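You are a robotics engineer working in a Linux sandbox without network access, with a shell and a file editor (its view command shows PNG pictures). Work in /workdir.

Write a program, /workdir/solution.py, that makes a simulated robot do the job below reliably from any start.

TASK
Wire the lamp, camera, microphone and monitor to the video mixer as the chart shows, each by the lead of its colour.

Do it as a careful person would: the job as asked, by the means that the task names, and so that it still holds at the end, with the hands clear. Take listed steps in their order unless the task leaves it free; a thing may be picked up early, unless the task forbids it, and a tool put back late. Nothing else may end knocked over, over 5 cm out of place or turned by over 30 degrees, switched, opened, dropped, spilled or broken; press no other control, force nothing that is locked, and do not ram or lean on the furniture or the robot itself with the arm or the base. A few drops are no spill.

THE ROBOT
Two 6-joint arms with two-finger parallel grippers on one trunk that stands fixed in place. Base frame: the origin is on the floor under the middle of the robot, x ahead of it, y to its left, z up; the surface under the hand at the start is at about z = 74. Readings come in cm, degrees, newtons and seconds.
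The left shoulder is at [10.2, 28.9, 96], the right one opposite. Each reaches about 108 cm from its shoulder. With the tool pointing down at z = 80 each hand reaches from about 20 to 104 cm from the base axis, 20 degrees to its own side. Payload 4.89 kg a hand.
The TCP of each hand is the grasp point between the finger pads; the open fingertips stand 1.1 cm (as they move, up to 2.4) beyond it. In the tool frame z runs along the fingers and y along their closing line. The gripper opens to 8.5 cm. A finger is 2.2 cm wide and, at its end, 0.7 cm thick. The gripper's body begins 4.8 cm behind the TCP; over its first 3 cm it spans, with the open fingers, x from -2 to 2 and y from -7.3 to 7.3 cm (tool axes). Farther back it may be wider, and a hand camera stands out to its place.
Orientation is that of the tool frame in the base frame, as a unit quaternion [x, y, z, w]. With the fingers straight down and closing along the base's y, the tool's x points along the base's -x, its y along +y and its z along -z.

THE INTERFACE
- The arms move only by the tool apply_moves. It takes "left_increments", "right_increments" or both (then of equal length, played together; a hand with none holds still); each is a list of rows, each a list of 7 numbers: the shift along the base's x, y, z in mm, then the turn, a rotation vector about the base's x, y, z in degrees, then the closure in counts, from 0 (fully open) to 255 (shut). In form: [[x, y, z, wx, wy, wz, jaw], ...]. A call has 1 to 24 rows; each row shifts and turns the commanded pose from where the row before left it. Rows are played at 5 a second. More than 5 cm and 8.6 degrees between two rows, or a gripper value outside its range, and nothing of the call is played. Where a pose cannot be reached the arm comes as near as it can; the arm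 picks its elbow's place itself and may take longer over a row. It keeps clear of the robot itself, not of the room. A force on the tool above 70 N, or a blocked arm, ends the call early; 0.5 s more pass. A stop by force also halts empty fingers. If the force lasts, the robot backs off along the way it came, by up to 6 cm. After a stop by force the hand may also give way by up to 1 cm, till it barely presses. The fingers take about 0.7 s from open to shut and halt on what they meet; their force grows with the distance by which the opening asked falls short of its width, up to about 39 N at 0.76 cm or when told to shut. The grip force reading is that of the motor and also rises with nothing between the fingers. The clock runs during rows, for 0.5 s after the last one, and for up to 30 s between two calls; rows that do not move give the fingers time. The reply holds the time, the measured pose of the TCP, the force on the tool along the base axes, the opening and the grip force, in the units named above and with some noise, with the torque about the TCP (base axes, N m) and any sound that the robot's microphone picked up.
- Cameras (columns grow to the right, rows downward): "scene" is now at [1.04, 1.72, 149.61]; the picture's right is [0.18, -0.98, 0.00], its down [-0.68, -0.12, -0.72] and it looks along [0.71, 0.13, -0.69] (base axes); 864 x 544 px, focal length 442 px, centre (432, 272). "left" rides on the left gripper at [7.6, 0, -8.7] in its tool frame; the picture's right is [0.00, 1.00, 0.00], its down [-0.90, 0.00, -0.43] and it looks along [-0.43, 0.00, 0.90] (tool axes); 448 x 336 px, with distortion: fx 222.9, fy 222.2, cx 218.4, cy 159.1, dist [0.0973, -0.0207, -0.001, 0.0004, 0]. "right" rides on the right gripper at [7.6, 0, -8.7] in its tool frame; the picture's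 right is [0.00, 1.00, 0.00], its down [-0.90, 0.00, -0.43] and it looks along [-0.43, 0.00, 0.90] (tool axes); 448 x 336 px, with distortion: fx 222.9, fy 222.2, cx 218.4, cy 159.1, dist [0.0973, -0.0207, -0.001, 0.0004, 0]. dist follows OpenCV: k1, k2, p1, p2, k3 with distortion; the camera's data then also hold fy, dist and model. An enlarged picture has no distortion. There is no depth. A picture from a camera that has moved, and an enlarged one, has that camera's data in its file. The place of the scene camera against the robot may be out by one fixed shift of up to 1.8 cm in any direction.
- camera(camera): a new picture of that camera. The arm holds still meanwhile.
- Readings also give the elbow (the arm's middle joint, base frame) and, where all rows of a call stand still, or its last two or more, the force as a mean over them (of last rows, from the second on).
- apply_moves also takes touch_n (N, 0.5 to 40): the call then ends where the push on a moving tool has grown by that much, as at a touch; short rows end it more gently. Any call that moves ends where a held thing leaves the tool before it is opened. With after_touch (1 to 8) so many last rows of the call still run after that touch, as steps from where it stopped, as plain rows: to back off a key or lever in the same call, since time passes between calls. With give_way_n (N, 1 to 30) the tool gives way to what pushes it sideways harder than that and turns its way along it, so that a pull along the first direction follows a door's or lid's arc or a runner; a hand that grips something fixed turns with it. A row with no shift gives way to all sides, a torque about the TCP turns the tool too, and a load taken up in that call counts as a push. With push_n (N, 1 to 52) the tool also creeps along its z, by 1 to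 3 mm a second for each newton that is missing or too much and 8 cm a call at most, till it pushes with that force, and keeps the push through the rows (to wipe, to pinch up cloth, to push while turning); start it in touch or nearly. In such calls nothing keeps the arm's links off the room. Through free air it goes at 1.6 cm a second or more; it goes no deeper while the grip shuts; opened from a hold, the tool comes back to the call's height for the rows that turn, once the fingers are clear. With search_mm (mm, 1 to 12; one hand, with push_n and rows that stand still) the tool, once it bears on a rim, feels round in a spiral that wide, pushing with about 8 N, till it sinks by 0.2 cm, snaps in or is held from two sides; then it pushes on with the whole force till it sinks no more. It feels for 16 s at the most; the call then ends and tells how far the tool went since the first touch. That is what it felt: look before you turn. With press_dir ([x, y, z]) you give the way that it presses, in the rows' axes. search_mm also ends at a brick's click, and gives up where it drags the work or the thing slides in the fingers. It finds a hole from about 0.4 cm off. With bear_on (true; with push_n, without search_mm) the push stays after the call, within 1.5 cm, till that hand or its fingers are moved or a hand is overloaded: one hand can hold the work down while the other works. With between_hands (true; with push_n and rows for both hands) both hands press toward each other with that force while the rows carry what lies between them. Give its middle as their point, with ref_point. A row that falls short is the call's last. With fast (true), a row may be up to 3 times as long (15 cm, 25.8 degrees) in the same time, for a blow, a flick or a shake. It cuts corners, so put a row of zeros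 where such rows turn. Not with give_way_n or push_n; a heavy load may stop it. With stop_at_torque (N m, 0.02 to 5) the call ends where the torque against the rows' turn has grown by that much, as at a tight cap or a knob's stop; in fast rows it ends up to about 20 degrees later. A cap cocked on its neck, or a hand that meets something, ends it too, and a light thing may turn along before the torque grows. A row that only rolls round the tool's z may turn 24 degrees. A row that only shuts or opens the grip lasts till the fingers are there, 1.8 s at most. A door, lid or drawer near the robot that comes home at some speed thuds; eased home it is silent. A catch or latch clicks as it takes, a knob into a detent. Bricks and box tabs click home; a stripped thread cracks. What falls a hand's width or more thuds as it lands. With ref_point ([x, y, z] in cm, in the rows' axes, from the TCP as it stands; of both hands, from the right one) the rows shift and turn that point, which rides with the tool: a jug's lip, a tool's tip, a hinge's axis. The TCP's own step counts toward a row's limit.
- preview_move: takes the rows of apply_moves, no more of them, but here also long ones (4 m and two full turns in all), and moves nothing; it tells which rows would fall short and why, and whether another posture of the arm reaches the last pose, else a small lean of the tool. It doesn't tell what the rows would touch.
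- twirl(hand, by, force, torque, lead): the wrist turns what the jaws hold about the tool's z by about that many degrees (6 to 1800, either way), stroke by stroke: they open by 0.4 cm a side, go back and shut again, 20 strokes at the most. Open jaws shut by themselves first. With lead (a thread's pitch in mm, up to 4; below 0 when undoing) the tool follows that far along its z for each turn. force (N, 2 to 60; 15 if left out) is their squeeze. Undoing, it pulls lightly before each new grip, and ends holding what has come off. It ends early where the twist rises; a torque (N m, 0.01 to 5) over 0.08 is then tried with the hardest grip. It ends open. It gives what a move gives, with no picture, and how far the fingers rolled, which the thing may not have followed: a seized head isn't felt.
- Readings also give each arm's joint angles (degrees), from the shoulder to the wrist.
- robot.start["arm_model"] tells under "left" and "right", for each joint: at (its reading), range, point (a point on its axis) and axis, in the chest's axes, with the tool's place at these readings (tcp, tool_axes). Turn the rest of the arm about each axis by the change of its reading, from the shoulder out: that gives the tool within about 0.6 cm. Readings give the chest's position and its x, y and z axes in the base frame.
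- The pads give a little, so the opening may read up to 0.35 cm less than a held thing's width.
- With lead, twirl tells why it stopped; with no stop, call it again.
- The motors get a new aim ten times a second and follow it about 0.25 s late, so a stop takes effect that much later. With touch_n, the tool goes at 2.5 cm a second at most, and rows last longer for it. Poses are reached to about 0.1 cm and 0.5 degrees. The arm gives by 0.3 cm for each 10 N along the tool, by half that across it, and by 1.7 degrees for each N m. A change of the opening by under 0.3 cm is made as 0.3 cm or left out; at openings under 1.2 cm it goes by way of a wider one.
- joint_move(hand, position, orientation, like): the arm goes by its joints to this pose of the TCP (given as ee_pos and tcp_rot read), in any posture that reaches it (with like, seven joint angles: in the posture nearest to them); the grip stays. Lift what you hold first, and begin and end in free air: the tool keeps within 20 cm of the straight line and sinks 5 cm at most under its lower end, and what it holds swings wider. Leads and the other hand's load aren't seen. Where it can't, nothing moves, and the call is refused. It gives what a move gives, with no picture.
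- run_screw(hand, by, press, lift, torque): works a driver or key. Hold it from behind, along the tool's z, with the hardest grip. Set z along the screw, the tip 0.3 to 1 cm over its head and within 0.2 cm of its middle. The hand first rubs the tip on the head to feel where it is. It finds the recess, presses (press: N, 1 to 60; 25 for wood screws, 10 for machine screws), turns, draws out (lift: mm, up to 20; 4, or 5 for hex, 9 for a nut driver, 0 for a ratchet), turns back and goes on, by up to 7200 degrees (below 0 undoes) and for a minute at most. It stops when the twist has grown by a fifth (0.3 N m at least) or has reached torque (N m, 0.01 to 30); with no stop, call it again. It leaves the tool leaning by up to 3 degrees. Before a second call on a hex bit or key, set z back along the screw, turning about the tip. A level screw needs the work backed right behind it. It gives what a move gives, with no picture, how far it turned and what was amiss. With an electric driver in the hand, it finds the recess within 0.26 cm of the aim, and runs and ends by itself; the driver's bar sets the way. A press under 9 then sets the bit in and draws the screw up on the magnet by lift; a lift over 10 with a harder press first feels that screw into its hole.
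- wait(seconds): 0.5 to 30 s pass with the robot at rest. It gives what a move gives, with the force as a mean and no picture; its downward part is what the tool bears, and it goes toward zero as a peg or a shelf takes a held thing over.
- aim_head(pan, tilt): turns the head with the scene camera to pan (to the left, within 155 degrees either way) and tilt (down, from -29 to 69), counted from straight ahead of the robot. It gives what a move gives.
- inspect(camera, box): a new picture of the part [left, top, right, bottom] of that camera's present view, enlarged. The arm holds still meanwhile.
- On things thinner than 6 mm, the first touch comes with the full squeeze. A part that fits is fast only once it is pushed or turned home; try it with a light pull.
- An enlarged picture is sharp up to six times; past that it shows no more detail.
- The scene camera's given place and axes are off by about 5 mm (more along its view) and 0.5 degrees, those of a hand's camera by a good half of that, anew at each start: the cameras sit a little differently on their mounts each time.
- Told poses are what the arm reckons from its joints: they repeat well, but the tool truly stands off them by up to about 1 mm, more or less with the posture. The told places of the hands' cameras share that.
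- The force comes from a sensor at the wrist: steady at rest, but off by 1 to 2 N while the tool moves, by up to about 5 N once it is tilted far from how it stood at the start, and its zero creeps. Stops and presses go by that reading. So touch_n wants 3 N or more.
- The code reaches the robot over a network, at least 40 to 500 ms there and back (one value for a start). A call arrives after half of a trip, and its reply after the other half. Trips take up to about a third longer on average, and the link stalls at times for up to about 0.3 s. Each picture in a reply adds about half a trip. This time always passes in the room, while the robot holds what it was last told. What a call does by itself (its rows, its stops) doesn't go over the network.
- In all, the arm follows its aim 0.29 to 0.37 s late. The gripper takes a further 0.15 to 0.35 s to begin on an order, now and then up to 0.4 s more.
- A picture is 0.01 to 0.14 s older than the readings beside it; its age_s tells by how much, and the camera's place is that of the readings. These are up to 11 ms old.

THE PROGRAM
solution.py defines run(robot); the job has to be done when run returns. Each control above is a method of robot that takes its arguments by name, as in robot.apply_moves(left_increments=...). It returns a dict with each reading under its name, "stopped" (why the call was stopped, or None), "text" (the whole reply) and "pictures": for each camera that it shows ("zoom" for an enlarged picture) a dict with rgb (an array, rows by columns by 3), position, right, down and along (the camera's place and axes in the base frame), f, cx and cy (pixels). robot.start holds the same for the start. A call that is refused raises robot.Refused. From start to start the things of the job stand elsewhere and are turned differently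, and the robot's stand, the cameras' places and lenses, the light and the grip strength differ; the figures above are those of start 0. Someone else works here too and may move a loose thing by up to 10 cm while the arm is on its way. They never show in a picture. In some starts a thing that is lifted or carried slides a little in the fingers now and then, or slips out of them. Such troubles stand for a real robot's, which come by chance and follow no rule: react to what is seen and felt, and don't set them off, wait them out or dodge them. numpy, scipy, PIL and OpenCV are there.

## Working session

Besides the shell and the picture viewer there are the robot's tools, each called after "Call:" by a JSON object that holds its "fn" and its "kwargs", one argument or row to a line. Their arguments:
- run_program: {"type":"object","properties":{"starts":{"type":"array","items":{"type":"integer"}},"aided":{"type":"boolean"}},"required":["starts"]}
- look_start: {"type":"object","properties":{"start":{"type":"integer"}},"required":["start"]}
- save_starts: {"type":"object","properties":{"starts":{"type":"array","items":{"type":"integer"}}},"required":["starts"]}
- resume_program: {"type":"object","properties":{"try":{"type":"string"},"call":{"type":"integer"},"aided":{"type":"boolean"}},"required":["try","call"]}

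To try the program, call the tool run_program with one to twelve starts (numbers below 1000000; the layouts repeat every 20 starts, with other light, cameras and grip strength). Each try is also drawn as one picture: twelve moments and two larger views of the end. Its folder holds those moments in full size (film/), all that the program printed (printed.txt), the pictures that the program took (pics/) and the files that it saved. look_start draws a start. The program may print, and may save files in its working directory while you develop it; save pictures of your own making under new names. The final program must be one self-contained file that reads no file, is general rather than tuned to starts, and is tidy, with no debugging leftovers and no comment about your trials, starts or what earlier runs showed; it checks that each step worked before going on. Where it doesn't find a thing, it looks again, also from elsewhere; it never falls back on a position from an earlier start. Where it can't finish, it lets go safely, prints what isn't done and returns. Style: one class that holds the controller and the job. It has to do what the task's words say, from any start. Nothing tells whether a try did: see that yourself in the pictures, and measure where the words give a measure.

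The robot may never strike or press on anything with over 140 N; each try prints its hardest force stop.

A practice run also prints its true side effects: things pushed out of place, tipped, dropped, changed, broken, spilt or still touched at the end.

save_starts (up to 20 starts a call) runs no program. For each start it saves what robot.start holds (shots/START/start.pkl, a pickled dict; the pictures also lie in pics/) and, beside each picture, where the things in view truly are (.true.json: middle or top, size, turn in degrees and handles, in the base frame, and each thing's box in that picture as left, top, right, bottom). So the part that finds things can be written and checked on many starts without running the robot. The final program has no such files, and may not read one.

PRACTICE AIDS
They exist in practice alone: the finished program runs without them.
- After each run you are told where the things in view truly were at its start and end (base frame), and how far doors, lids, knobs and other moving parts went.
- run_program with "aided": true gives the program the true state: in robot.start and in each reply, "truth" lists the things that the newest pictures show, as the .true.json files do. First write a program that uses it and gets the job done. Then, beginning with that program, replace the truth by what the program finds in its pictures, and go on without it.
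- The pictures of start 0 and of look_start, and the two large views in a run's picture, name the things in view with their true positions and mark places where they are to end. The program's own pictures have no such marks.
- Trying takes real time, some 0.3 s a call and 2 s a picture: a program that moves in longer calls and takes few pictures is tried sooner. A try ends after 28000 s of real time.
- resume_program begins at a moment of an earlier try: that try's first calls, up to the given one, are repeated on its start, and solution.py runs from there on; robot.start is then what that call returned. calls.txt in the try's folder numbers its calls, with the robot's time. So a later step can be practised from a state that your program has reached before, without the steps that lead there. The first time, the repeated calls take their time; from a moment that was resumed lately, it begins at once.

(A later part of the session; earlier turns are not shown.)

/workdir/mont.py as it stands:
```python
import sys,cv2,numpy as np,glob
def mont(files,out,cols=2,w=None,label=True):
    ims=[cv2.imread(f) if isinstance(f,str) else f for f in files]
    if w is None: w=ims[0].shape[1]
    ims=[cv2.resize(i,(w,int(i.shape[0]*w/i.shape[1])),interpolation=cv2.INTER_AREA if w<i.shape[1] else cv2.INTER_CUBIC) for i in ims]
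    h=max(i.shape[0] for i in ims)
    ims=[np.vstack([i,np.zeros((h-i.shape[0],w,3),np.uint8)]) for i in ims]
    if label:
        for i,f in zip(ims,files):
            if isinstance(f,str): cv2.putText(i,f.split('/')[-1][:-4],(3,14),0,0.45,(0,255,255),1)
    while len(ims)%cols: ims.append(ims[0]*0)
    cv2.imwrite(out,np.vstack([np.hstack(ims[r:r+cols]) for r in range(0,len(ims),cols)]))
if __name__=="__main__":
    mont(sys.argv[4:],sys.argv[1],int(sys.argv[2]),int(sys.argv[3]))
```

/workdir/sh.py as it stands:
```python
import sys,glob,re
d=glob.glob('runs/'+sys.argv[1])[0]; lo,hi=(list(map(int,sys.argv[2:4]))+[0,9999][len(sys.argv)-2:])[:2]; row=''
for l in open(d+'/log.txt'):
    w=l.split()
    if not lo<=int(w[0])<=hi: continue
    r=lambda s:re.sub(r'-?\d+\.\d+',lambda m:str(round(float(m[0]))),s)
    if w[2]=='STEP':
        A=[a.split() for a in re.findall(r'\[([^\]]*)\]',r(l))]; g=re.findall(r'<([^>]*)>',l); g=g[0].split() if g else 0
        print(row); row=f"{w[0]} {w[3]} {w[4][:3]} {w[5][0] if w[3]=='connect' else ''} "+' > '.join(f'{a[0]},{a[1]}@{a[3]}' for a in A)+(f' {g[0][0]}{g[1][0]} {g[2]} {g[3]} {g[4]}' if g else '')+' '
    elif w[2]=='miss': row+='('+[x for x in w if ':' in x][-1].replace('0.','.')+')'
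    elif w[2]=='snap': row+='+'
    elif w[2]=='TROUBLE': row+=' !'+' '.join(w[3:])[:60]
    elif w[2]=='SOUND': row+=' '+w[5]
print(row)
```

View /workdir/my/a.png

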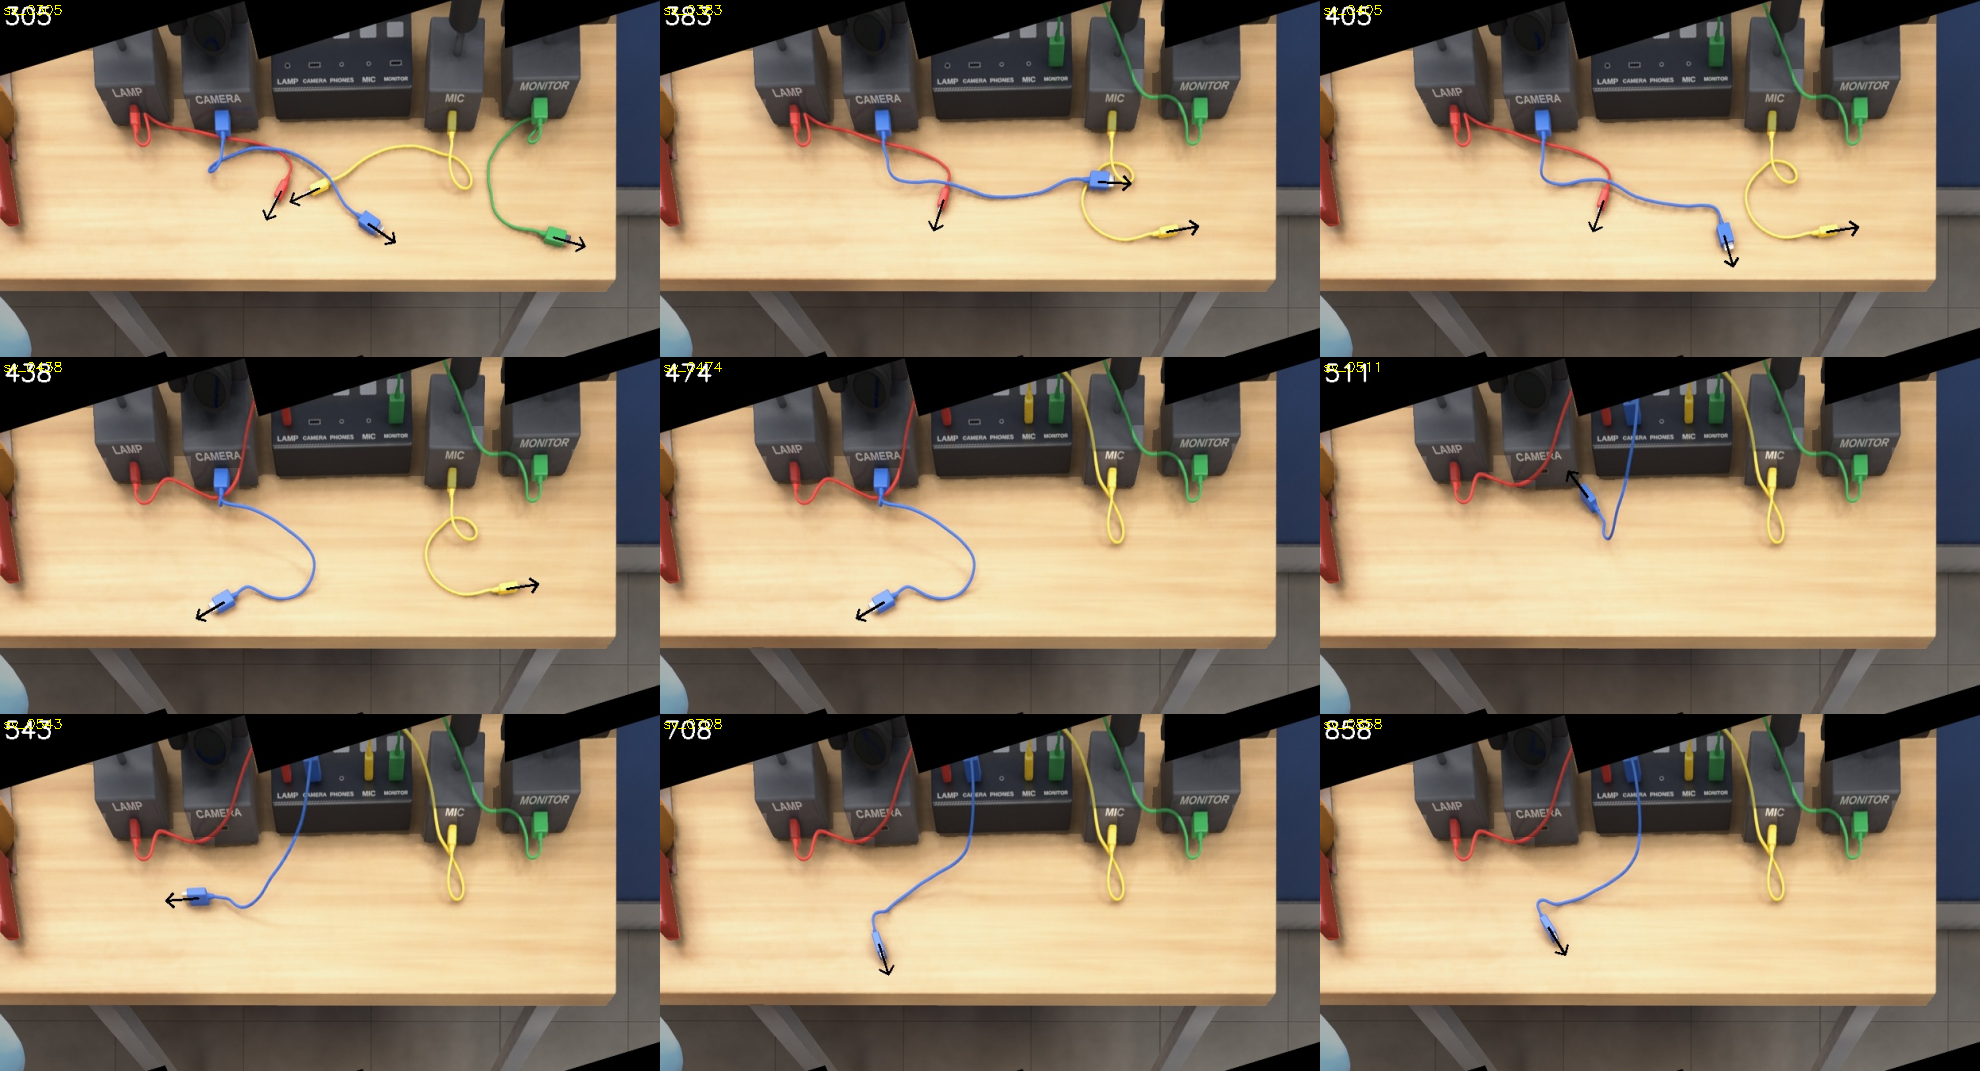

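View /workdir/my/b.png

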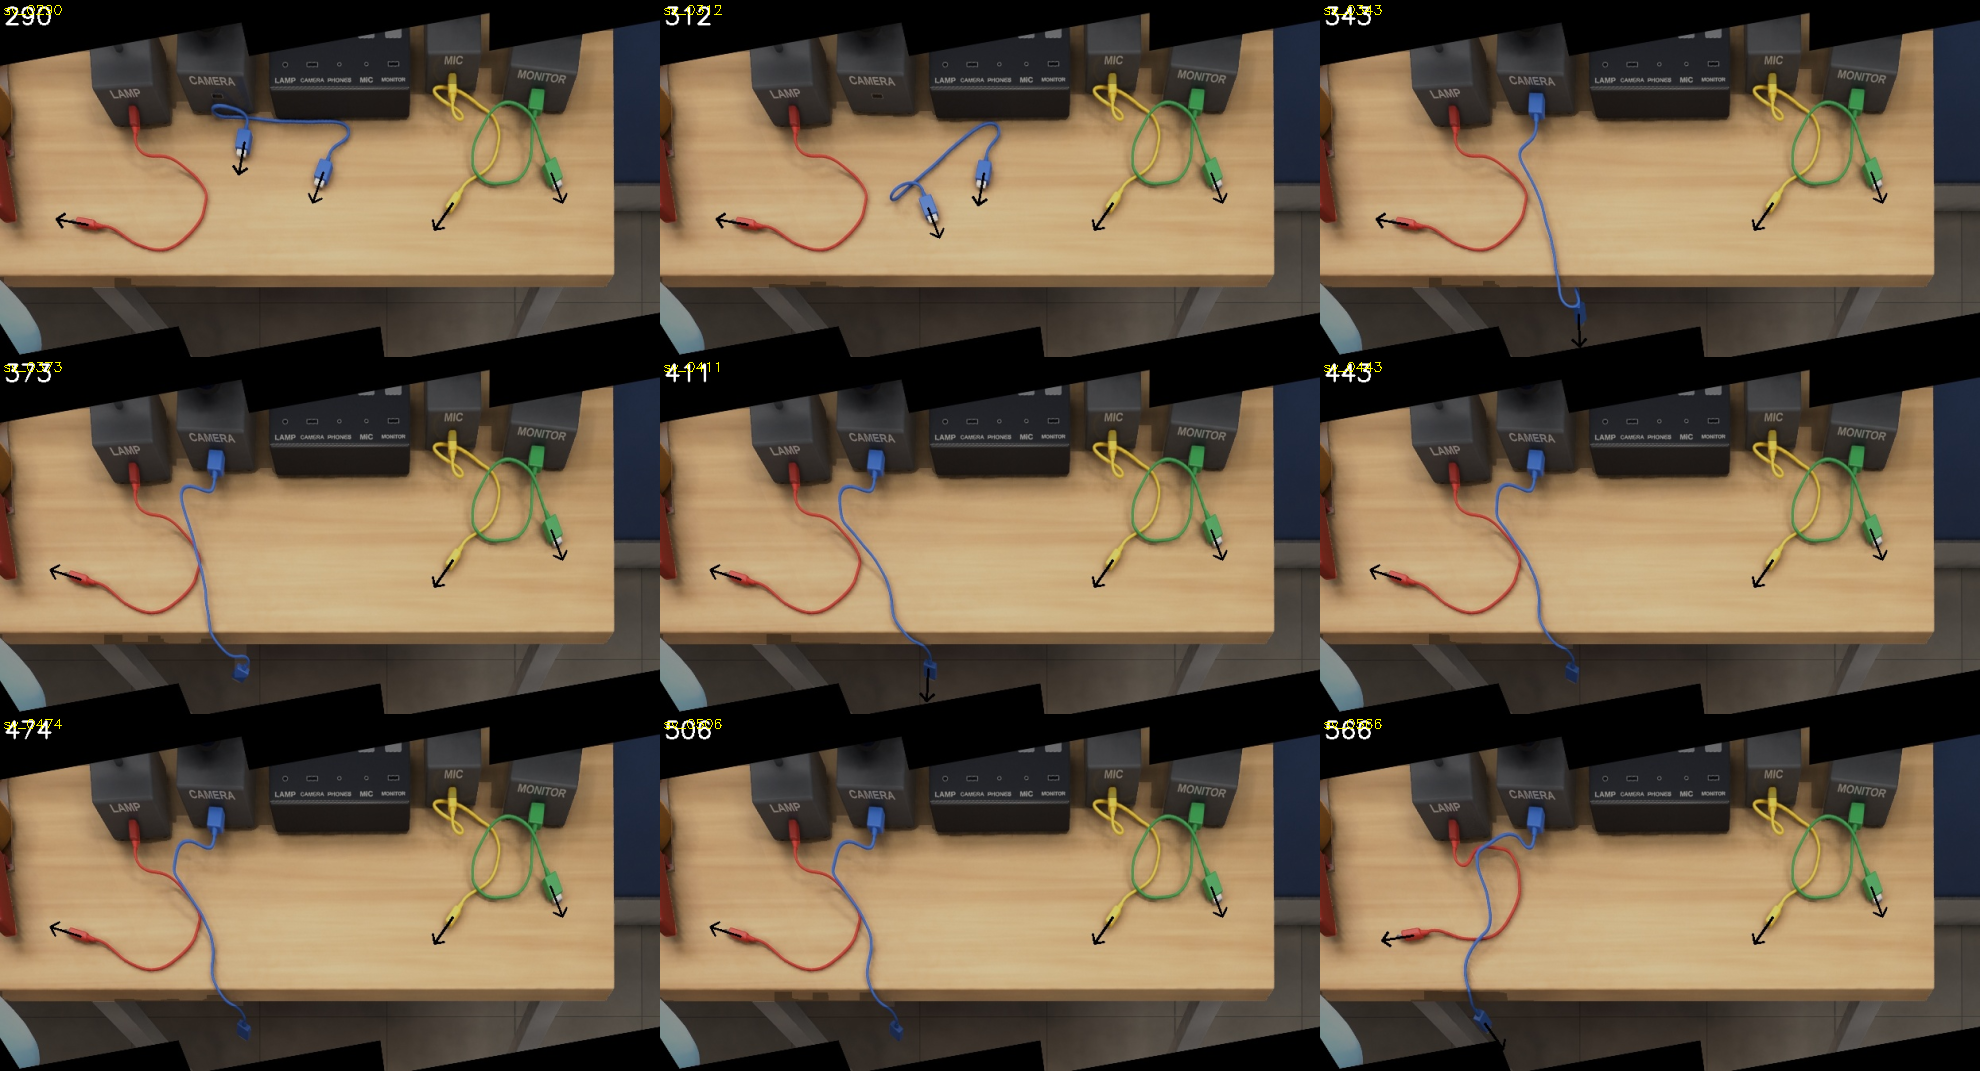

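```bash
cd /workdir && awk '$1>=486 && $1<=509' runs/067_start486/moves.txt | cut -c1-200; echo; awk '$1>=343 && $1<=410' runs/067_start492/moves.txt | cut -c1-170; grep -E 'strain|cable' runs/067_start492/log.txt; cat pz.py
```

```text
486 l [56.2 22.5 76.9 -59.8 -34 0] dev [0.02 -0.04 -0.03] [-0.1 0.3 -0] F [0 -0 1]
487 l [56.2 22.5 76.9 -59.8 -34 0] dev [0.02 -0.04 -0.02] [-0.1 0.3 -0] F [0 0 1]
489 l [76.9 9.2 84.8 1.2 55.9 0] dev [0.06 -0.01 -0.07] [-0.4 0.2 0.3] F [-2 0 0]
491 l [76.9 9.2 84.8 1.2 55.9 0] dev [-0.04 -0.04 -0] [0.2 -0 -0.1] F [-1 1 -0]
493 l [76.9 9.2 84.8 1.2 55.9 0] dev [-0.02 0.04 -0] [0.2 -0 -0.3] F [-2 0 0]
494 l [76.9 9.1 83.1 1.2 55.9 0] dev [0 -0.02 -0.02] [-0.2 -0.2 0.4] F [-2 0 0]
495 l [76.9 9.1 82.2 1.2 55.9 0] dev [-0.03 0 0.4] [-0 -0.4 -0.1] F [-4 1 8]
496 l [76.9 9.1 81.9 1.2 55.9 0] dev [-0.05 0.01 0.61] [-0.2 -0.5 -0.1] F [-5 1 11]
497 l [76.9 9.1 82.7 1.2 55.9 0] dev [0.05 0.04 -0.01] [0.1 -0 -0.1] F [-1 0 1]
498 l [76.7 9.1 83.1 1.2 55.9 0] dev [-0.01 -0.05 0.02] [-0 -0 -0.1] F [-2 1 1]
499 l [76.7 9.1 82.2 1.2 55.9 0] dev [-0.03 -0.01 0.27] [-0 -0.3 -0.1] F [-2 -1 6]
500 l [76.7 9.1 81.9 1.2 55.9 0] dev [-0.03 0 0.41] [-0 -0.5 -0.1] F [-2 0 9]
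501 l [76.7 9.1 81.7 1.2 55.9 0] dev [-0.01 -0.02 0.48] [-0.1 -0.5 -0] F [-2 0 10]
502 l [76.7 9.1 81.5 1.2 55.9 0] dev [-0.03 -0.01 0.65] [-0.1 -0.8 -0] F [-3 1 12]
503 l [76.7 9.1 81.3 1.2 55.9 0] dev [-0.02 -0.02 0.8] [-0.1 -0.9 -0] F [-3 1 15]
504 l [76.7 9.1 81.1 1.2 55.9 0] dev [0.02 -0.03 0.61] [-0.2 -0.8 0] F [-2 1 12] heard: snap
505 l [76.7 9.1 81.4 1.2 55.9 0] dev [0.03 -0.02 0.34] [-0.2 -0.4 -0.3] F [0 -2 6]
506 l [76.7 9.1 81.4 1.2 55.9 0] dev [0.03 -0.02 0.34] [-0.3 -0.4 -0.2] F [-2 0 1]
507 l [72.5 9 84.2 1.2 55.9 0] dev [-0.09 0.04 -0.37] [0.2 0.4 0.4] F [-1 -0 0]
508 l [38 58 103 0 0 0] dev [-0.09 0.02 0.04] [0 0 0.1] F [-1 -0 -0] heard: pop, thud

344 l [51.6 26.6 80.5 8.6 0 0] dev [0.02 0.03 -0.07] [-0 0.3 -0] F [0 -0 0]
345 l [51.6 26.6 76.5 8.6 0 0] dev [0.06 -0.03 0.03] [0 -0.2 -0] F [1 -0 0]
346 l [51.6 26.6 76.5 8.6 0 0] dev [0.06 -0.03 0.03] [0 -0.3 -0] F [0 -1 0]
347 l [51.6 26.6 78.3 8.6 0 0] dev [0.02 0.02 0.02] [-0 0.1 -0.1] F [0 -1 -1]
348 l [51.6 26.6 78.3 8.6 0 0] dev [0.02 0.02 0.01] [-0 0.1 0.4] F [0 -1 -1]
349 l [52.2 26.9 78.5 8.6 0 0] dev [-0.1 -0.04 -0.1] [-0 0.1 -0.1] F [0 -1 -1]
350 l [52.8 27.2 78.7 8.6 0 0] dev [0.06 -0.02 0.08] [0 -0.5 -0.1] F [0 -1 -1]
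351 l [53.3 27.4 78.9 8.6 0 0] dev [-0.08 0.06 -0.03] [-0 0.1 -0.1] F [-0 -1 -1]
352 l [53.9 27.7 79.1 8.6 0 0] dev [0.1 -0.03 0.03] [-0 0.1 0.4] F [0 -1 -1]
353 l [54.5 28 79.3 8.6 0 0] dev [-0.06 0.04 -0.05] [-0 0.1 -0.1] F [0 -1 -1]
354 l [55.1 28.3 79.5 8.6 0 0] dev [0.05 -0.02 0.04] [-0 0.1 -0.1] F [-0 -1 -1]
355 l [55.6 28.6 79.7 8.6 0 0] dev [0.01 -0.02 0.01] [0 -0.3 -0.1] F [-0 -1 -1]
356 l [56.2 28.9 79.9 8.6 0 0] dev [0 -0 -0.04] [-0 0.1 0.4] F [0 -0 -0]
357 l [56.8 29.1 80.1 8.6 0 0] dev [-0 0.05 0.05] [-0 0.1 -0.1] F [-0 -1 -1]
358 l [57.4 29.4 80.3 8.6 0 0] dev [-0.07 -0.07 -0.05] [-0 0.1 -0.1] F [-0 -1 -1]
359 l [57.9 29.7 80.5 8.6 0 0] dev [0.06 0.04 0.03] [0 -0.5 -0.1] F [-1 -1 -1]
360 l [58.5 30 80.7 8.6 0 0] dev [0.02 -0.05 -0.03] [-0 0.1 0.3] F [-1 -0 -0]
361 l [59.1 30.3 80.9 8.6 0 0] dev [-0.07 0.05 0.05] [-0 0.1 -0.1] F [-0 -1 -1]
362 l [59.7 30.6 81.1 8.6 0 0] dev [0.04 -0.03 0.01] [-0 0.2 -0] F [-1 -2 -1]
363 l [59.7 30.6 77.5 8.6 0 0] dev [-0.06 0.05 -0.05] [0 -0.5 -0.1] F [-0 -0 -0]
364 l [59.7 30.6 76.5 8.6 0 0] dev [0.07 -0.03 0.01] [-0 0.1 0.4] F [1 -1 0]
365 l [59.7 30.6 76.5 8.6 0 0] dev [0.06 -0.03 0] [-0 0.1 0.4] F [1 -1 -0]
366 l [59.7 30.6 78 8.6 0 0] dev [0.01 -0.05 -0.03] [-0.1 0.1 -0.1] F [-0 -1 -1]
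367 l [59.7 30.6 78 8.6 0 0] dev [0.02 -0.05 -0.03] [-0.1 0.1 -0] F [-0 -1 -1]
368 l [59.7 30.6 81.5 8.6 0 0] dev [-0.04 0.05 0.02] [-0.1 0.1 -0] F [-0 -1 -1]
370 l [38 58 103 0 0 0] dev [0.02 -0.03 -0.03] [0.2 -0.2 -0.2] F [0 -1 0]
374 l [52 30.8 80.5 9.3 0 0] dev [0.01 0.06 0.02] [0.1 0.1 -0.1] F [-0 -1 -0]
375 l [52 30.8 76.5 9.3 0 0] dev [-0.01 -0.02 -0.02] [0.1 0 -0.1] F [0 -0 -0]
376 l [52 30.8 76.5 9.3 0 0] dev [-0.01 -0.02 -0.01] [0.1 0 0.5] F [0 -0 -0]
377 l [52 30.8 78.3 9.3 0 0] dev [0.05 -0.02 -0.01] [0.1 0.1 -0.1] F [-0 -1 -1]
378 l [52 30.8 78.3 9.3 0 0] dev [0.04 0.09 0] [-0.5 -0 -0.1] F [0 -1 -1]
379 l [52.6 30.5 78.3 9.3 0 0] dev [-0.06 -0.04 0] [0.1 0 -0.1] F [0 -0 -1]
380 l [53.2 30.2 78.3 9.3 0 0] dev [0.03 0.06 -0.02] [0.1 0 -0.1] F [0 -0 -0]
381 l [53.9 30 78.3 9.3 0 0] dev [0.01 -0.07 0.01] [0.1 0 -0.1] F [-0 -0 -1]
382 l [54.5 29.7 78.3 9.3 0 0] dev [-0.03 0.04 -0.03] [0.1 0.1 0.5] F [-0 -0 -1]
383 l [55.1 29.4 78.3 9.3 0 0] dev [-0.01 0.02 0.04] [-0.3 -0.5 -0.1] F [-0 -0 -0]
384 l [55.8 29.2 78.3 9.3 0 0] dev [-0.03 0.03 0.03] [0.1 0.1 -0.1] F [-0 -0 -0]
385 l [56.4 28.9 78.3 9.3 0 0] dev [-0.01 -0.06 0.01] [0.1 0.1 -0.1] F [0 -1 -1]
386 l [57 28.6 78.3 9.3 0 0] dev [-0.01 0.01 -0.01] [0.1 0.1 -0.1] F [-1 -0 -0]
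387 l [57.6 28.4 78.3 9.3 0 0] dev [0.03 0.01 -0.01] [-0.5 0.1 0.5] F [-1 -0 -1]
388 l [58.3 28.1 78.3 9.3 0 0] dev [-0.01 -0.03 -0.03] [0.1 -0.3 -0.1] F [-0 -0 -0]
389 l [58.9 27.8 78.3 9.3 0 0] dev [-0.04 0.04 -0.06] [0.1 0.1 -0.1] F [0 -0 -0]
390 l [59.5 27.6 78.3 9.3 0 0] dev [0.03 0.03 0.05] [0.1 0.1 -0.1] F [-0 -0 -0]
391 l [60.1 27.3 78.3 9.3 0 0] dev [0.04 -0.02 0.03] [0.1 -0.2 0.3] F [-1 -0 -0]
392 l [60.8 27 78.3 9.3 0 0] dev [0.01 0.06 0] [-0.5 0.2 -0.1] F [-2 -1 -0]
393 l [61.4 26.7 78.3 9.3 0 0] dev [-0.07 -0.02 -0.02] [0.2 -0.2 -0.1] F [-2 -0 -1]
394 l [62 26.5 78.3 9.3 0 0] dev [0.04 -0.01 -0.02] [0.1 0.2 -0.1] F [-1 -0 -1]
395 l [62.6 26.2 78.3 9.3 0 0] dev [-0.01 -0.02 0.06] [0.1 -0.3 0.3] F [-0 -0 -0]
396 l [63.3 25.9 78.3 9.3 0 0] dev [0.01 0.05 0] [-0.5 0.2 -0.1] F [-0 -0 -0]
397 l [63.9 25.7 78.3 9.3 0 0] dev [-0.03 0.02 -0.02] [0.1 -0.1 -0.1] F [-1 -0 -0]
398 l [64.5 25.4 78.3 9.3 0 0] dev [-0.02 0.01 -0.03] [0.1 -0.2 -0.1] F [-0 -1 -0]
399 l [65.2 25.1 78.3 9.3 0 0] dev [-0.01 -0.04 0.04] [0.1 0.4 0.5] F [-0 -0 -0]
400 l [65.8 24.9 78.3 9.3 0 0] dev [0.02 0.01 -0.08] [0.1 -0.1 -0.1] F [-0 -0 -1]
401 l [65.8 24.9 77.5 9.3 0 0] dev [0.02 0 0.06] [-0.3 -0.1 -0.1] F [0 -0 -0]
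402 l [65.8 24.9 76.5 9.3 0 0] dev [-0.02 -0.02 0] [0.1 0.5 -0] F [1 -0 1]
403 l [65.8 24.9 76.5 9.3 0 0] dev [-0.03 -0.02 0] [0.1 0.5 -0] F [0 -0 -0]
404 l [65.8 24.9 78 9.3 0 0] dev [0.02 -0.02 0] [0.1 -0.1 -0] F [0 -1 -0]
405 l [65.8 24.9 78 9.3 0 0] dev [0.03 -0.02 0.01] [0.1 -0.1 -0] F [0 -1 -0]
406 l [65.8 24.9 81.5 9.3 0 0] dev [-0.03 0.03 -0.01] [0.1 -0.1 -0] F [0 -0 -1]
408 l [38 58 103 0 0 0] dev [-0.01 -0.09 0.01] [0 -0.2 -0.1] F [0 -1 -1]
76 t149 strain 0.75
135 t262 strain 0.81
346 t698 cable 0.32
362 t721 strain 1.62
376 t748 cable 0.29
400 t783 strain 2.11
414 t810 cable 0.32
432 t836 strain 1.16
446 t863 cable 0.32
463 t888 strain 1.66
477 t914 cable 0.32
495 t940 strain 1.46
509 t968 cable 0.32
526 t992 strain 1.45
540 t1020 cable 0.29
555 t1041 strain 1.14
"""pz.py run call... -> paths of the zoom pictures taken at these calls"""
import sys,glob
def pz(run,*calls):
    d=glob.glob(f'/workdir/runs/{run}')[0]
    n=[int(l.split()[0]) for l in open(d+'/calls.txt') if 'inspect' in l]
    f=sorted(glob.glob(d+'/pics/*zoom.png'),key=lambda s:int(s.split('/')[-1].split('_')[0]))
    m=dict(zip(n[-len(f):],f)); return [m[int(c)] for c in calls]
if __name__=='__main__': print(*pz(*sys.argv[1:]))
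```

```bash
cd /workdir && echo POPS; grep -E 'SOUND' runs/0{3[5-9],4[0-9],5[0-9],6[0-9]}_*/log.txt | grep pop | cut -c6-140; echo TUGS; for r in $(grep -l 'STEP tug' runs/0{3[5-9],4[0-9],5[0-9],6[0-9]}_*/log.txt); do echo $r $(grep 'STEP tug' $r | awk '{print $1 ":" $5 ":" $NF}'); done; echo; grep -E 'sight MIC|miss|snap|strain|seated' runs/067_start467/log.txt | cut -c1-170; echo; python sh.py 067_start491;  grep -E 'sight MIC|miss|strain|seated|socket MIC|try|held|slide' runs/067_start491/log.txt | cut -c1-150 | head -90
```

```text
POPS
038_start415/log.txt:451 t900 SOUND left heard: pop [83.81 6.08 83.47 1.39 56.01 0]
067_start486/log.txt:508 t895 SOUND left heard: pop, thud [38 58 103 0 0 0]
067_start491/log.txt:427 t732 SOUND left heard: pop [76.89 1.45 83.09 -0.38 61.05 0]
067_start491/log.txt:469 t785 SOUND left heard: pop [77.42 1.54 82.73 -0.38 51.05 0]
067_start491/log.txt:580 t960 SOUND left heard: pop [77.07 1.45 83.17 -0.37 61.32 0]
067_start491/log.txt:639 t1030 SOUND left heard: pop [76.87 1.45 83.17 -0.37 61.32 0]
TUGS
runs/038_start406/log.txt 164:CAMERA:0]
runs/038_start417/log.txt 32:CAMERA:0] 64:CAMERA:0]
runs/040_start414/log.txt 243:CAMERA:0] 257:CAMERA:0] 272:CAMERA:0] 286:CAMERA:0] 302:CAMERA:0]
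runs/041_start414/log.txt 243:CAMERA:1.80 257:CAMERA:1.80 271:CAMERA:1.80
runs/042_start414/log.txt 243:CAMERA:14.49
runs/046_start444/log.txt 420:MONITOR:1.80
runs/046_start452/log.txt 236:CAMERA:7.91 251:CAMERA:4.49 265:CAMERA:8.89 279:CAMERA:8.72 293:CAMERA:9.51
runs/047_start452/log.txt 236:CAMERA:8.36
runs/051_start452/log.txt 236:CAMERA:8.47
runs/062_start464/log.txt 520:MIC:1.80
runs/062_start467/log.txt 1124:LAMP:1.80
runs/062_start472/log.txt 292:CAMERA:1.80
runs/062_start475/log.txt 280:LAMP:1.80
runs/067_start492/log.txt 343:CAMERA:4.59 373:CAMERA:1.80 411:CAMERA:7.31 443:CAMERA:6.51 474:CAMERA:7.35 506:CAMERA:6.88 537:CAMERA:1.80

31 t52 sight MIC [76.04 -17.05 76.98 0.09] [0.4 -0 0 -0.59] 0.86
41 t73 sight MIC [76.05 -17.03 76.98 -0.26] [0.01 0.02 0 -0.35] 0.86
76 t128 strain 2.54
97 t158 strain 1.14
116 t196 sight MIC [75.97 -17.05 76.98 0.24] [-0.08 -0.02 0 0.5] 0.87
143 t235 miss 0.44:6 0.66:6 0.77:10 0.85:14 0.93:10 1.25:16 1.47:16 1.74:14 1.86:16 [-16 -0.1 9.1] [0 -0.05 -0.39]
182 t307 snap 0.30:6 0.44:9 0.57:13 0.96:7 [-7.1 -0.4 5.9] [-0 -0.02 -0.27]
257 t441 snap 0.30:5 0.43:8 0.53:12 0.91:7 [-7.1 -0.5 6.1] [0 0.02 -0.3]
288 t504 sight MIC [74.64 -17.14 76.98 1.04] [0.02 -0.09 0 -0.66] 0.87
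309 t534 snap 0.42:5 0.71:2 0.82:7 0.95:10 1.27:7 [-6.6 -1.1 6] [0 -0.01 -0.23]
362 t626 snap 0.37:6 0.47:10 0.56:14 0.95:8 [-8 -1.1 7.2] [-0.01 0.03 -0.22]
396 t681 snap 0.23:5 0.34:8 0.47:8 0.54:11 0.62:14 1.03:11 [-0.5 0.1 11.2] [-0.1 0.08 0]
451 t776 snap 0.27:6 0.41:7 0.46:10 0.54:12 0.97:8 [-0.3 -0.5 8.5] [-0.12 -0.03 0]
483 t828 snap 0.27:3 0.31:6 0.44:8 0.49:12 0.95:9 [0.8 0.6 8.6] [-0.04 0.04 0]
518 t880 snap 0.33:3 0.44:5 0.77:3 0.82:6 0.88:8 0.93:11 1.04:14 1.41:10 [-0.2 1.1 10.3] [-0.12 0.07 0]


39 shift CAM  59,32@179 > 62,15@100 lT 0 0.20 0 
61 connect CAM F 62,15@275 lF 20 0.15 0 +
91 shift MIC  73,-12@150 > 61,8@-60 rT 0 0.20 0 
113 shift LAM  65,33@153 > 58,45@-60 lT 0 0.20 0 
135 shift MON  63,-18@201 > 58,-8@-95 rT 0 0.20 -35 
157 connect MIC F 60,-16@187 lF 20 0.15 0 +
190 connect MON F 66,-31@233 rF 12 0.15 0 +
219 shift LAM  72,46@153 > 67,46@0 lT 0 0.20 0 
241 connect LAM F 67,46@181 lF 20 0.15 0 +
272 connect LAM T 57,46@61 lT 34 0.15 0 +
306 connect MON T 57,-6@195 rT 34 0.15 0 +
339 connect MIC T 60,7@116 lT 34 0.15 0 (1.25:27)(.77:28)(.98:27)(.37:11)(1.25:29)+ pop(.43:9)(.07:9)(.13:12)(.04:10)(.08:12)(.99:30)+ pop(.44:9)(.12:11)(.09:12) !the plug did not go in
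495 connect CAM T 58,19@217 lT 34 0.15 0 +
527 shift MIC  60,7@126 > 56,8@-20 lT 0 0.55 0 
549 connect MIC T 57,7@128 lT 34 0.15 0 + pop(.82:28)(1.17:27)(.58:28)(1.25:28)+ pop(.76:27)(.82:30)(.10:11)(1.32:30)(.20:9)(.12:8)(.09:9)(.10:11)(.13:11)(.13:10) !the plug did not go in
714 shift MIC  57,7@124 > 58,12@-100 lT 0 0.55 0 
736 connect MIC T 59,9@105 lT 34 0.15 0 (1.29:30)(.45:9)(1.28:28)(1.18:28)(.44:9)(.02:10)(.05:11)(.04:10)(.06:9)(.02:10)(.07:10)(.10:11) !the plug did not go in
841 shift MIC  59,9@107 > 55,6@40 lT 0 0.55 0 
863 connect MIC T 57,3@187 lT 34 0.15 0 +
33 t56 sight MIC [77.88 -11.59 76.85 -0.09] [0.4 0.41 0 0.19] 0.84
73 t136 held 2.12 [0.01 -0.04 0 0 0] [-0.11 0 2.11] [0 0.3 0.1]
75 t141 slide [0 0 0.01 0 0] 0.41
79 t146 try 0 0 0.00
159 t307 sight MIC [77.69 -11.72 76.85 -0.89] [-0.19 -0.13 0 -0.79] 0.89
170 t326 held 1.19 [-0.04 -0 0 0 0] [-0.08 -0 2.36] [0.6 -0.1 -0.1]
173 t334 slide [0 0 0 0 0] 0.33
175 t335 socket MIC False [0 0.04 0.04] 0.69
177 t339 try 0 0 0.00
202 t382 held 2.12 [-0.04 -0.05 0 0 0] [-0.29 -0 2.22] [-0.2 -0.7 0.4]
204 t388 slide [0.01 0 0.01 0 0] 0.40
208 t394 try 0 0 0.00
254 t471 held 1.19 [-0.02 0 0 0 0] [-0.11 -0 2.35] [0.6 0 -0.1]
257 t480 slide [0.01 0 0.01 0 0] 0.36
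261 t486 try 0 0 0.00
286 t530 held 1.19 [0.01 0.02 0 0 0] [-0.09 -0 2.5] [0.5 0.5 1.3]
289 t537 slide [-0.02 0 -0 0 0] 0.37
293 t542 try 0 0 0.00
320 t587 held 2.09 [0 0 0 0 0] [-0.14 0 2.59] [0.8 -0.1 1]
322 t593 slide [-0.01 0 0 0 0] 0.49
326 t598 try 0 0 0.00
353 t642 held 1.19 [0.01 -0.02 0 0 0] [-0.13 -0 2.54] [1.3 -0.1 0.4]
355 t647 slide [-0.03 0 -0 0 0] 0.26
357 t648 socket MIC True [0.24 -0 0] 0.87
359 t652 try 0 0 0.00
370 t664 miss 0.36:4 0.69:2 0.77:6 0.81:8 0.89:11 0.96:12 1.13:14 1.17:16 1.21:20 1.23:24 1.25:27 [-0.5 -0.1 27] [-0.11 0.08 0]
372 t667 try 0 0 5.00
381 t677 miss 0.30:4 0.42:6 0.47:9 0.71:10 0.72:14 0.73:18 0.75:21 0.76:25 0.77:28 [-2 -0.7 28.5] [-0.14 0.13 0]
383 t680 try 0 0 -5.00
393 t691 miss 0.32:4 0.44:7 0.71:7 0.72:9 0.73:15 0.74:18 0.82:19 0.84:22 0.92:24 0.98:27 [-2.7 0.3 26.9] [-0.1 0.13 0]
395 t694 try 0 0 10.00
398 t698 miss 0.27:6 0.32:8 0.37:11 [-2.5 0.7 11.2] [-0.03 0.02 0]
400 t701 try 0 -2 -0.00
411 t713 miss 0.37:4 0.68:2 0.74:5 0.83:7 0.93:11 0.98:12 1.17:14 1.22:17 1.23:21 1.24:24 1.25:29 [0.4 0.6 28.6] [-0.02 0.17 0]
413 t716 try 0 -2 -5.00
427 t732 try 0 -2 5.00
430 t736 miss 0.18:6 0.37:6 0.43:9 [-1 1.3 8.7] [-0.07 0.04 0]
432 t739 try 0 2 0.00
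433 t741 miss 0.07:9 [-0.7 0.3 9.2] [0 0 0]
435 t744 try 1.60 0 0.00
437 t746 miss 0.12:8 0.13:12 [-3.2 0.2 12.3] [0 0 0]
439 t749 try -1.60 0 0.00
440 t751 miss 0.04:10 [-0.6 -0.4 9.5] [0 0 0]
442 t753 try 0 4 0.00
444 t756 miss 0.07:8 0.08:12 [-1.6 0.3 11.5] [0 0 0]
446 t759 try 0 -4 -0.00
457 t771 miss 0.18:6 0.45:5 0.54:7 0.79:7 0.80:11 0.83:14 0.88:17 0.90:19 0.93:22 0.98:26 0.99:30 [-0.7 0.2 30.2] [0.02 0.08 0]
459 t774 try 0 -4 -5.00
470 t787 try 0 -4 5.00
473 t791 miss 0.32:3 0.39:6 0.44:9 [-0.9 1.5 8.6] [0.07 0.05 0]
475 t794 try 0 6 0.00
477 t796 miss 0.11:7 0.12:11 [0 0.3 10.9] [0 0 0]
479 t799 try 0 -6 -0.00
481 t802 miss 0.08:7 0.09:12 [-4 0.3 12.3] [0 0 0]
509 t851 held 2.12 [0 0 0 0 0] [-0.06 -0 2.49] [1.1 0.7 -0.4]
511 t856 slide [-0.01 0 -0 0 0] 0.41
515 t862 try 0 0 0.00
563 t938 held 1.19 [0.01 -0.01 0 0 0] [-0.06 0 2.54] [1.3 -0.8 0.1]
565 t942 slide [-0.02 0 -0 0 0] 0.28
567 t944 socket MIC True [0.28 0.04 0] 0.87
569 t948 try 0 0 0.00
580 t960 try 0 0 5.00
589 t970 miss 0.35:4 0.41:6 0.50:8 0.72:9 0.74:14 0.76:18 0.77:21 0.81:25 0.82:28 [0.2 -0.3 28.1] [-0.12 0.14 0]
591 t974 try 0 0 -5.00
602 t986 miss 0.34:3 0.49:6 0.73:6 0.74:9 0.75:12 0.80:16 0.86:19 0.92:21 1.00:23 1.04:26 1.17:27 [-0.6 0.2 26.6] [-0.16 0.1 0]
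604 t989 try 0 0 10.00
612 t998 miss 0.30:5 0.36:8 0.44:12 0.48:14 0.53:16 0.57:19 0.55:23 0.58:28 [-0.6 1.9 27.7] [-0.13 0.08 0]
614 t1001 try 0 -2 -0.00
625 t1013 miss 0.37:3 0.46:6 0.77:5 0.85:8 0.91:9 0.96:13 1.02:15 1.06:19 1.11:22 1.25:23 1.25:28 [-2.9 1.3 28] [0.03 0.09 0]
627 t1016 try 0 -2 -5.00
639 t1030 try 0 -2 5.00
648 t1040 miss 0.34:2 0.43:6 0.48:8 0.57:12 0.71:13 0.73:16 0.74:20 0.74:24 0.76:27 [0.2 0.1 27.2] [-0.04 0.17 0]
650 t1043 try 0 -2 -10.00
660 t1054 miss 0.32:3 0.37:6 0.48:9 0.54:12 0.69:13 0.72:16 0.77:19 0.79:23 0.82:26 0.82:30 [-2.7 1 29.8] [-0.07 0.15 0]
662 t1057 try 0 2 0.00
664 t1059 miss 0.09:8 0.10:11 [-0.9 1.7 11.3] [0 0 0]
666 t1062 try 1.60 0 0.00
678 t1075 miss 0.30:4 0.50:5 0.80:4 0.87:8 0.93:9 1.00:13 1.05:16 1.09:19 1.14:22 1.30:23 1.31:26 1.32:30 [0 0 29.7] [-0.12 -0.01 0]
680 t1078 try 1.60 0 5.00
682 t1081 miss 0.19:6 0.20:9 [-3 0.8 9.3] [0 0 0]
684 t1084 try -1.60 0 0.00
685 t1085 miss 0.12:8 [-0.8 1.3 8.5] [0 0 0]
687 t1088 try 0 4 0.00
688 t1090 miss 0.09:9 [-0.1 0.9 8.9] [0 0 0]
690 t1092 try 0 -4 -0.00
692 t1095 miss 0.10:7 0.10:11 [-3 0.3 10.8] [0 0 0]
694 t1098 try 0 6 0.00
696 t1101 miss 0.12:8 0.13:11 [-1.5 2.4 11.4] [0 0 0]
698 t1104 try 0 -6 -0.00
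700 t1106 miss 0.11:7 0.13:10 [-1.1 1.6 10.5] [0 0 0]
```

```bash
cd /workdir && grep -E 'snap' runs/067_start491/log.txt | cut -c1-190 | tail -7; grep -E 'pick MIC' runs/067_start491/log.txt; echo; grep -B3 -A12 'heard: pop' runs/038_start415/log.txt | cut -c1-170 | head -40; python mont.py my/a.png 4 480 $(python pz.py 067_start491 346 347 353 355 357 563 565 567 2>&1)
```

```text
332 t604 snap 0.23:5 0.27:8 0.42:9 0.47:12 0.53:15 0.92:11 [2.4 -0.2 11.2] [0.02 -0.02 0]
425 t729 snap 0.38:4 0.44:6 0.72:6 0.73:9 0.75:12 0.84:15 0.92:17 0.97:20 1.05:22 1.21:22 1.26:26 1.32:29 [-0.9 0.2 29.1] [-0.11 0.15 0]
468 t784 snap 0.33:4 0.48:6 0.79:5 0.83:8 0.90:10 0.99:12 1.04:15 1.18:16 1.32:18 [-0.6 -0.1 17.6] [-0 0.1 0]
520 t867 snap 0.21:4 0.24:8 0.38:9 0.45:11 0.90:7 [0.7 0.8 7.4] [-0.07 0.03 0]
578 t958 snap 0.40:4 0.48:6 0.79:5 0.85:7 0.90:9 0.99:12 1.15:14 1.19:16 1.28:19 [0.2 0.3 18.9] [0 0.16 0]
637 t1027 snap 0.38:4 0.47:6 0.75:4 0.76:9 0.83:11 0.89:12 0.99:15 1.04:18 1.21:19 1.34:20 [0.2 0.2 20.2] [-0.06 0.14 0]
890 t1391 snap 0.37:5 0.48:6 0.76:5 0.81:7 0.90:10 0.94:11 1.38:9 [-1.2 -0.2 9.3] [-0.05 0.08 0]
95 t173 pick MIC <right True 0 0.20 0 0> [-0.11 0.1 0 0.03 0] propped [-0.02 0.01 0.12 0.03 0.17] 0.00 0.51
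164 t316 pick MIC <left False 20 0.15 0 0> [-0.23 0.02 0 -0.34 0] propped [-0.07 -0 -0.05 -0.13 0.12] 0.00 0.50
347 t633 pick MIC <left True 34 0.15 0 0> [-0.09 0.13 0 -0.18 0] propped [0.01 -0.02 -0.02 -0.1 -0.7] 0.00 0.42
531 t885 pick MIC <left True 0 0.55 0 0> [-0.08 0.05 0 -0.27 0] propped [0.01 -0 -0 -0.06 0.15] 0.00 0.53
557 t929 pick MIC <left True 34 0.15 0 0> [-0.09 0.11 0 -0.59 0] propped [0.01 -0 -0.03 -0.16 -0.86] 0.00 0.41
718 t1136 pick MIC <left True 0 0.55 0 0> [-0.05 0.06 0 -0.5 0] propped [0.01 -0.01 -0 0 -0.27] 0.00 0.56
744 t1181 pick MIC <left True 34 0.15 0 0> [-0.06 0.1 0 -0.11 0] propped [0.01 0.01 -0.08 -0.24 0.2] 0.00 0.43
845 t1320 pick MIC <left True 0 0.55 0 0> [-0.06 0.06 0 -0.23 0] propped [0.01 -0.02 -0 0.01 0.04] 0.00 0.53
871 t1365 pick MIC <left True 34 0.15 0 0> [-0.26 0.05 0 0.14 0] propped [0.03 0 0.08 -0.1 2.67] 0.00 0.45

437 t883 socket MIC True [-0.08 0.04 0] 0.54
439 t886 try 0 0 0.00
450 t898 snap 0.23:5 0.47:4 0.60:6 0.89:5 0.97:8 1.01:10 1.10:13 1.15:15 1.33:16 1.35:20 1.46:21 [-0.6 -1.2 20.7] [0.06 0.06 0]
451 t900 SOUND left heard: pop [83.81 6.08 83.47 1.39 56.01 0]
452 t901 try 0 0 5.00
462 t912 miss 0.36:3 0.45:4 0.57:7 0.75:6 0.84:10 0.85:14 0.87:17 0.88:20 0.89:23 0.89:27 [-1.5 1.5 26.6] [0.07 0.02 0]
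464 t916 try 0 0 -5.00
476 t929 miss 0.38:3 0.45:5 0.58:7 0.82:7 0.83:9 0.84:12 0.89:17 0.98:19 1.04:22 1.11:24 1.27:24 1.34:27 [-0.7 0 26.6] [-0.07 0.12 0]
478 t933 try 0 0 10.00
487 t943 miss 0.35:4 0.40:7 0.49:10 0.54:12 0.56:14 0.58:18 0.62:21 0.68:25 0.71:28 [-0.8 0.7 28.2] [-0.07 0.19 0]
489 t946 try 0 2 0.00
490 t948 miss 0.15:8 [-5 1.8 8.3] [0 0 0]
492 t951 try 0 -2 -0.00
494 t954 miss 0.13:7 0.13:10 [-0.5 0.7 10.2] [0 0 0]
496 t956 try 0 4 0.00
498 t959 miss 0.11:6 0.12:10 [-0.2 0.6 9.7] [0 0 0][ WARN:0@0.009] global loadsave.cpp:275 findDecoder imread_('Traceback'): can't open/read file: check file path/integrity
[ WARN:0@0.009] global loadsave.cpp:275 findDecoder imread_('(most'): can't open/read file: check file path/integrity
[ WARN:0@0.009] global loadsave.cpp:275 findDecoder imread_('recent'): can't open/read file: check file path/integrity
[ WARN:0@0.009] global loadsave.cpp:275 findDecoder imread_('call'): can't open/read file: check file path/integrity
[ WARN:0@0.009] global loadsave.cpp:275 findDecoder imread_('last):'): can't open/read file: check file path/integrity
[ WARN:0@0.009] global loadsave.cpp:275 findDecoder imread_('File'): can't open/read file: check file path/integrity
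[ WARN:0@0.009] global loadsave.cpp:275 findDecoder imread_('"/workdir/pz.py",'): can't open/read file: check file path/integrity
[ WARN:0@0.009] global loadsave.cpp:275 findDecoder imread_('line'): can't open/read file: check file path/integrity
[ WARN:0@0.009] global loadsave.cpp:275 findDecoder imread_('8,'): can't open/read file: check file path/integrity
[ WARN:0@0.009] global loadsave.cpp:275 findDecoder imread_('in'): can't open/read file: check file path/integrity
[ WARN:0@0.009] global loadsave.cpp:275 findDecoder imread_('<module>'): can't open/read file: check file path/integrity
[ WARN:0@0.009] global loadsave.cpp:275 findDecoder imread_('if'): can't open/read file: check file path/integrity
[ WARN:0@0.009] global loadsave.cpp:275 findDecoder imread_('__name__=='__main__':'): can't open/read file: check file path/integrity
[ WARN:0@0.009] global loadsave.cpp:275 findDecoder imread_('print(*pz(*sys.argv[1:]))'): can't open/read file: check file path/integrity
[ WARN:0@0.009] global loadsave.cpp:275 findDecoder imread_('~~^^^^^^^^^^^^^^^'): can't open/read file: check file path/integrity
[ WARN:0@0.009] global loadsave.cpp:275 findDecoder imread_('File'): can't open/read file: check file path/integrity
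[ WARN:0@0.009] global loadsave.cpp:275 findDecoder imread_('"/workdir/pz.py",'): can't open/read file: check file path/integrity
[ WARN:0@0.009] global loadsave.cpp:275 findDecoder imread_('line'): can't open/read file: check file path/integrity
[ WARN:0@0.009] global loadsave.cpp:275 findDecoder imread_('7,'): can't open/read file: check file path/integrity
[ WARN:0@0.009] global loadsave.cpp:275 findDecoder imread_('in'): can't open/read file: check file path/integrity
[ WARN:0@0.009] global loadsave.cpp:275 findDecoder imread_('pz'): can't open/read file: check file path/integrity
[ WARN:0@0.009] global loadsave.cpp:275 findDecoder imread_('m=dict(zip(n[-len(f):],f));'): can't open/read file: check file path/integrity
[ WARN:0@0.009] global loadsave.cpp:275 findDecoder imread_('return'): can't open/read file: check file path/integrity
[ WARN:0@0.009] global loadsave.cpp:275 findDecoder imread_('[m[int(c)]'): can't open/read file: check file path/integrity
[ WARN:0@0.009] global loadsave.cpp:275 findDecoder imread_('for'): can't open/read file: check file path/integrity
[ WARN:0@0.009] global loadsave.cpp:275 findDecoder imread_('c'): can't open/read file: check file path/integrity
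[ WARN:0@0.009] global loadsave.cpp:275 findDecoder imread_('in'): can't open/read file: check file path/integrity
[ WARN:0@0.009] global loadsave.cpp:275 findDecoder imread_('calls]'): can't open/read file: check file path/integrity
[ WARN:0@0.009] global loadsave.cpp:275 findDecoder imread_('~^^^^^^^^'): can't open/read file: check file path/integrity
[ WARN:0@0.009] global loadsave.cpp:275 findDecoder imread_('KeyError:'): can't open/read file: check file path/integrity
[ WARN:0@0.009] global loadsave.cpp:275 findDecoder imread_('346'): can't open/read file: check file path/integrity
Traceback (most recent call last):
  File "/workdir/mont.py", line 14, in <module>
    mont(sys.argv[4:],sys.argv[1],int(sys.argv[2]),int(sys.argv[3]))
    ~~~~^^^^^^^^^^^^^^^^^^^^^^^^^^^^^^^^^^^^^^^^^^^^^^^^^^^^^^^^^^^^
  File "/workdir/mont.py", line 5, in mont
    ims=[cv2.resize(i,(w,int(i.shape[0]*w/i.shape[1])),interpolation=cv2.INTER_AREA if w<i.shape[1] else cv2.INTER_CUBIC) for i in ims]
                             ^^^^^^^
AttributeError: 'NoneType' object has no attribute 'shape'
```

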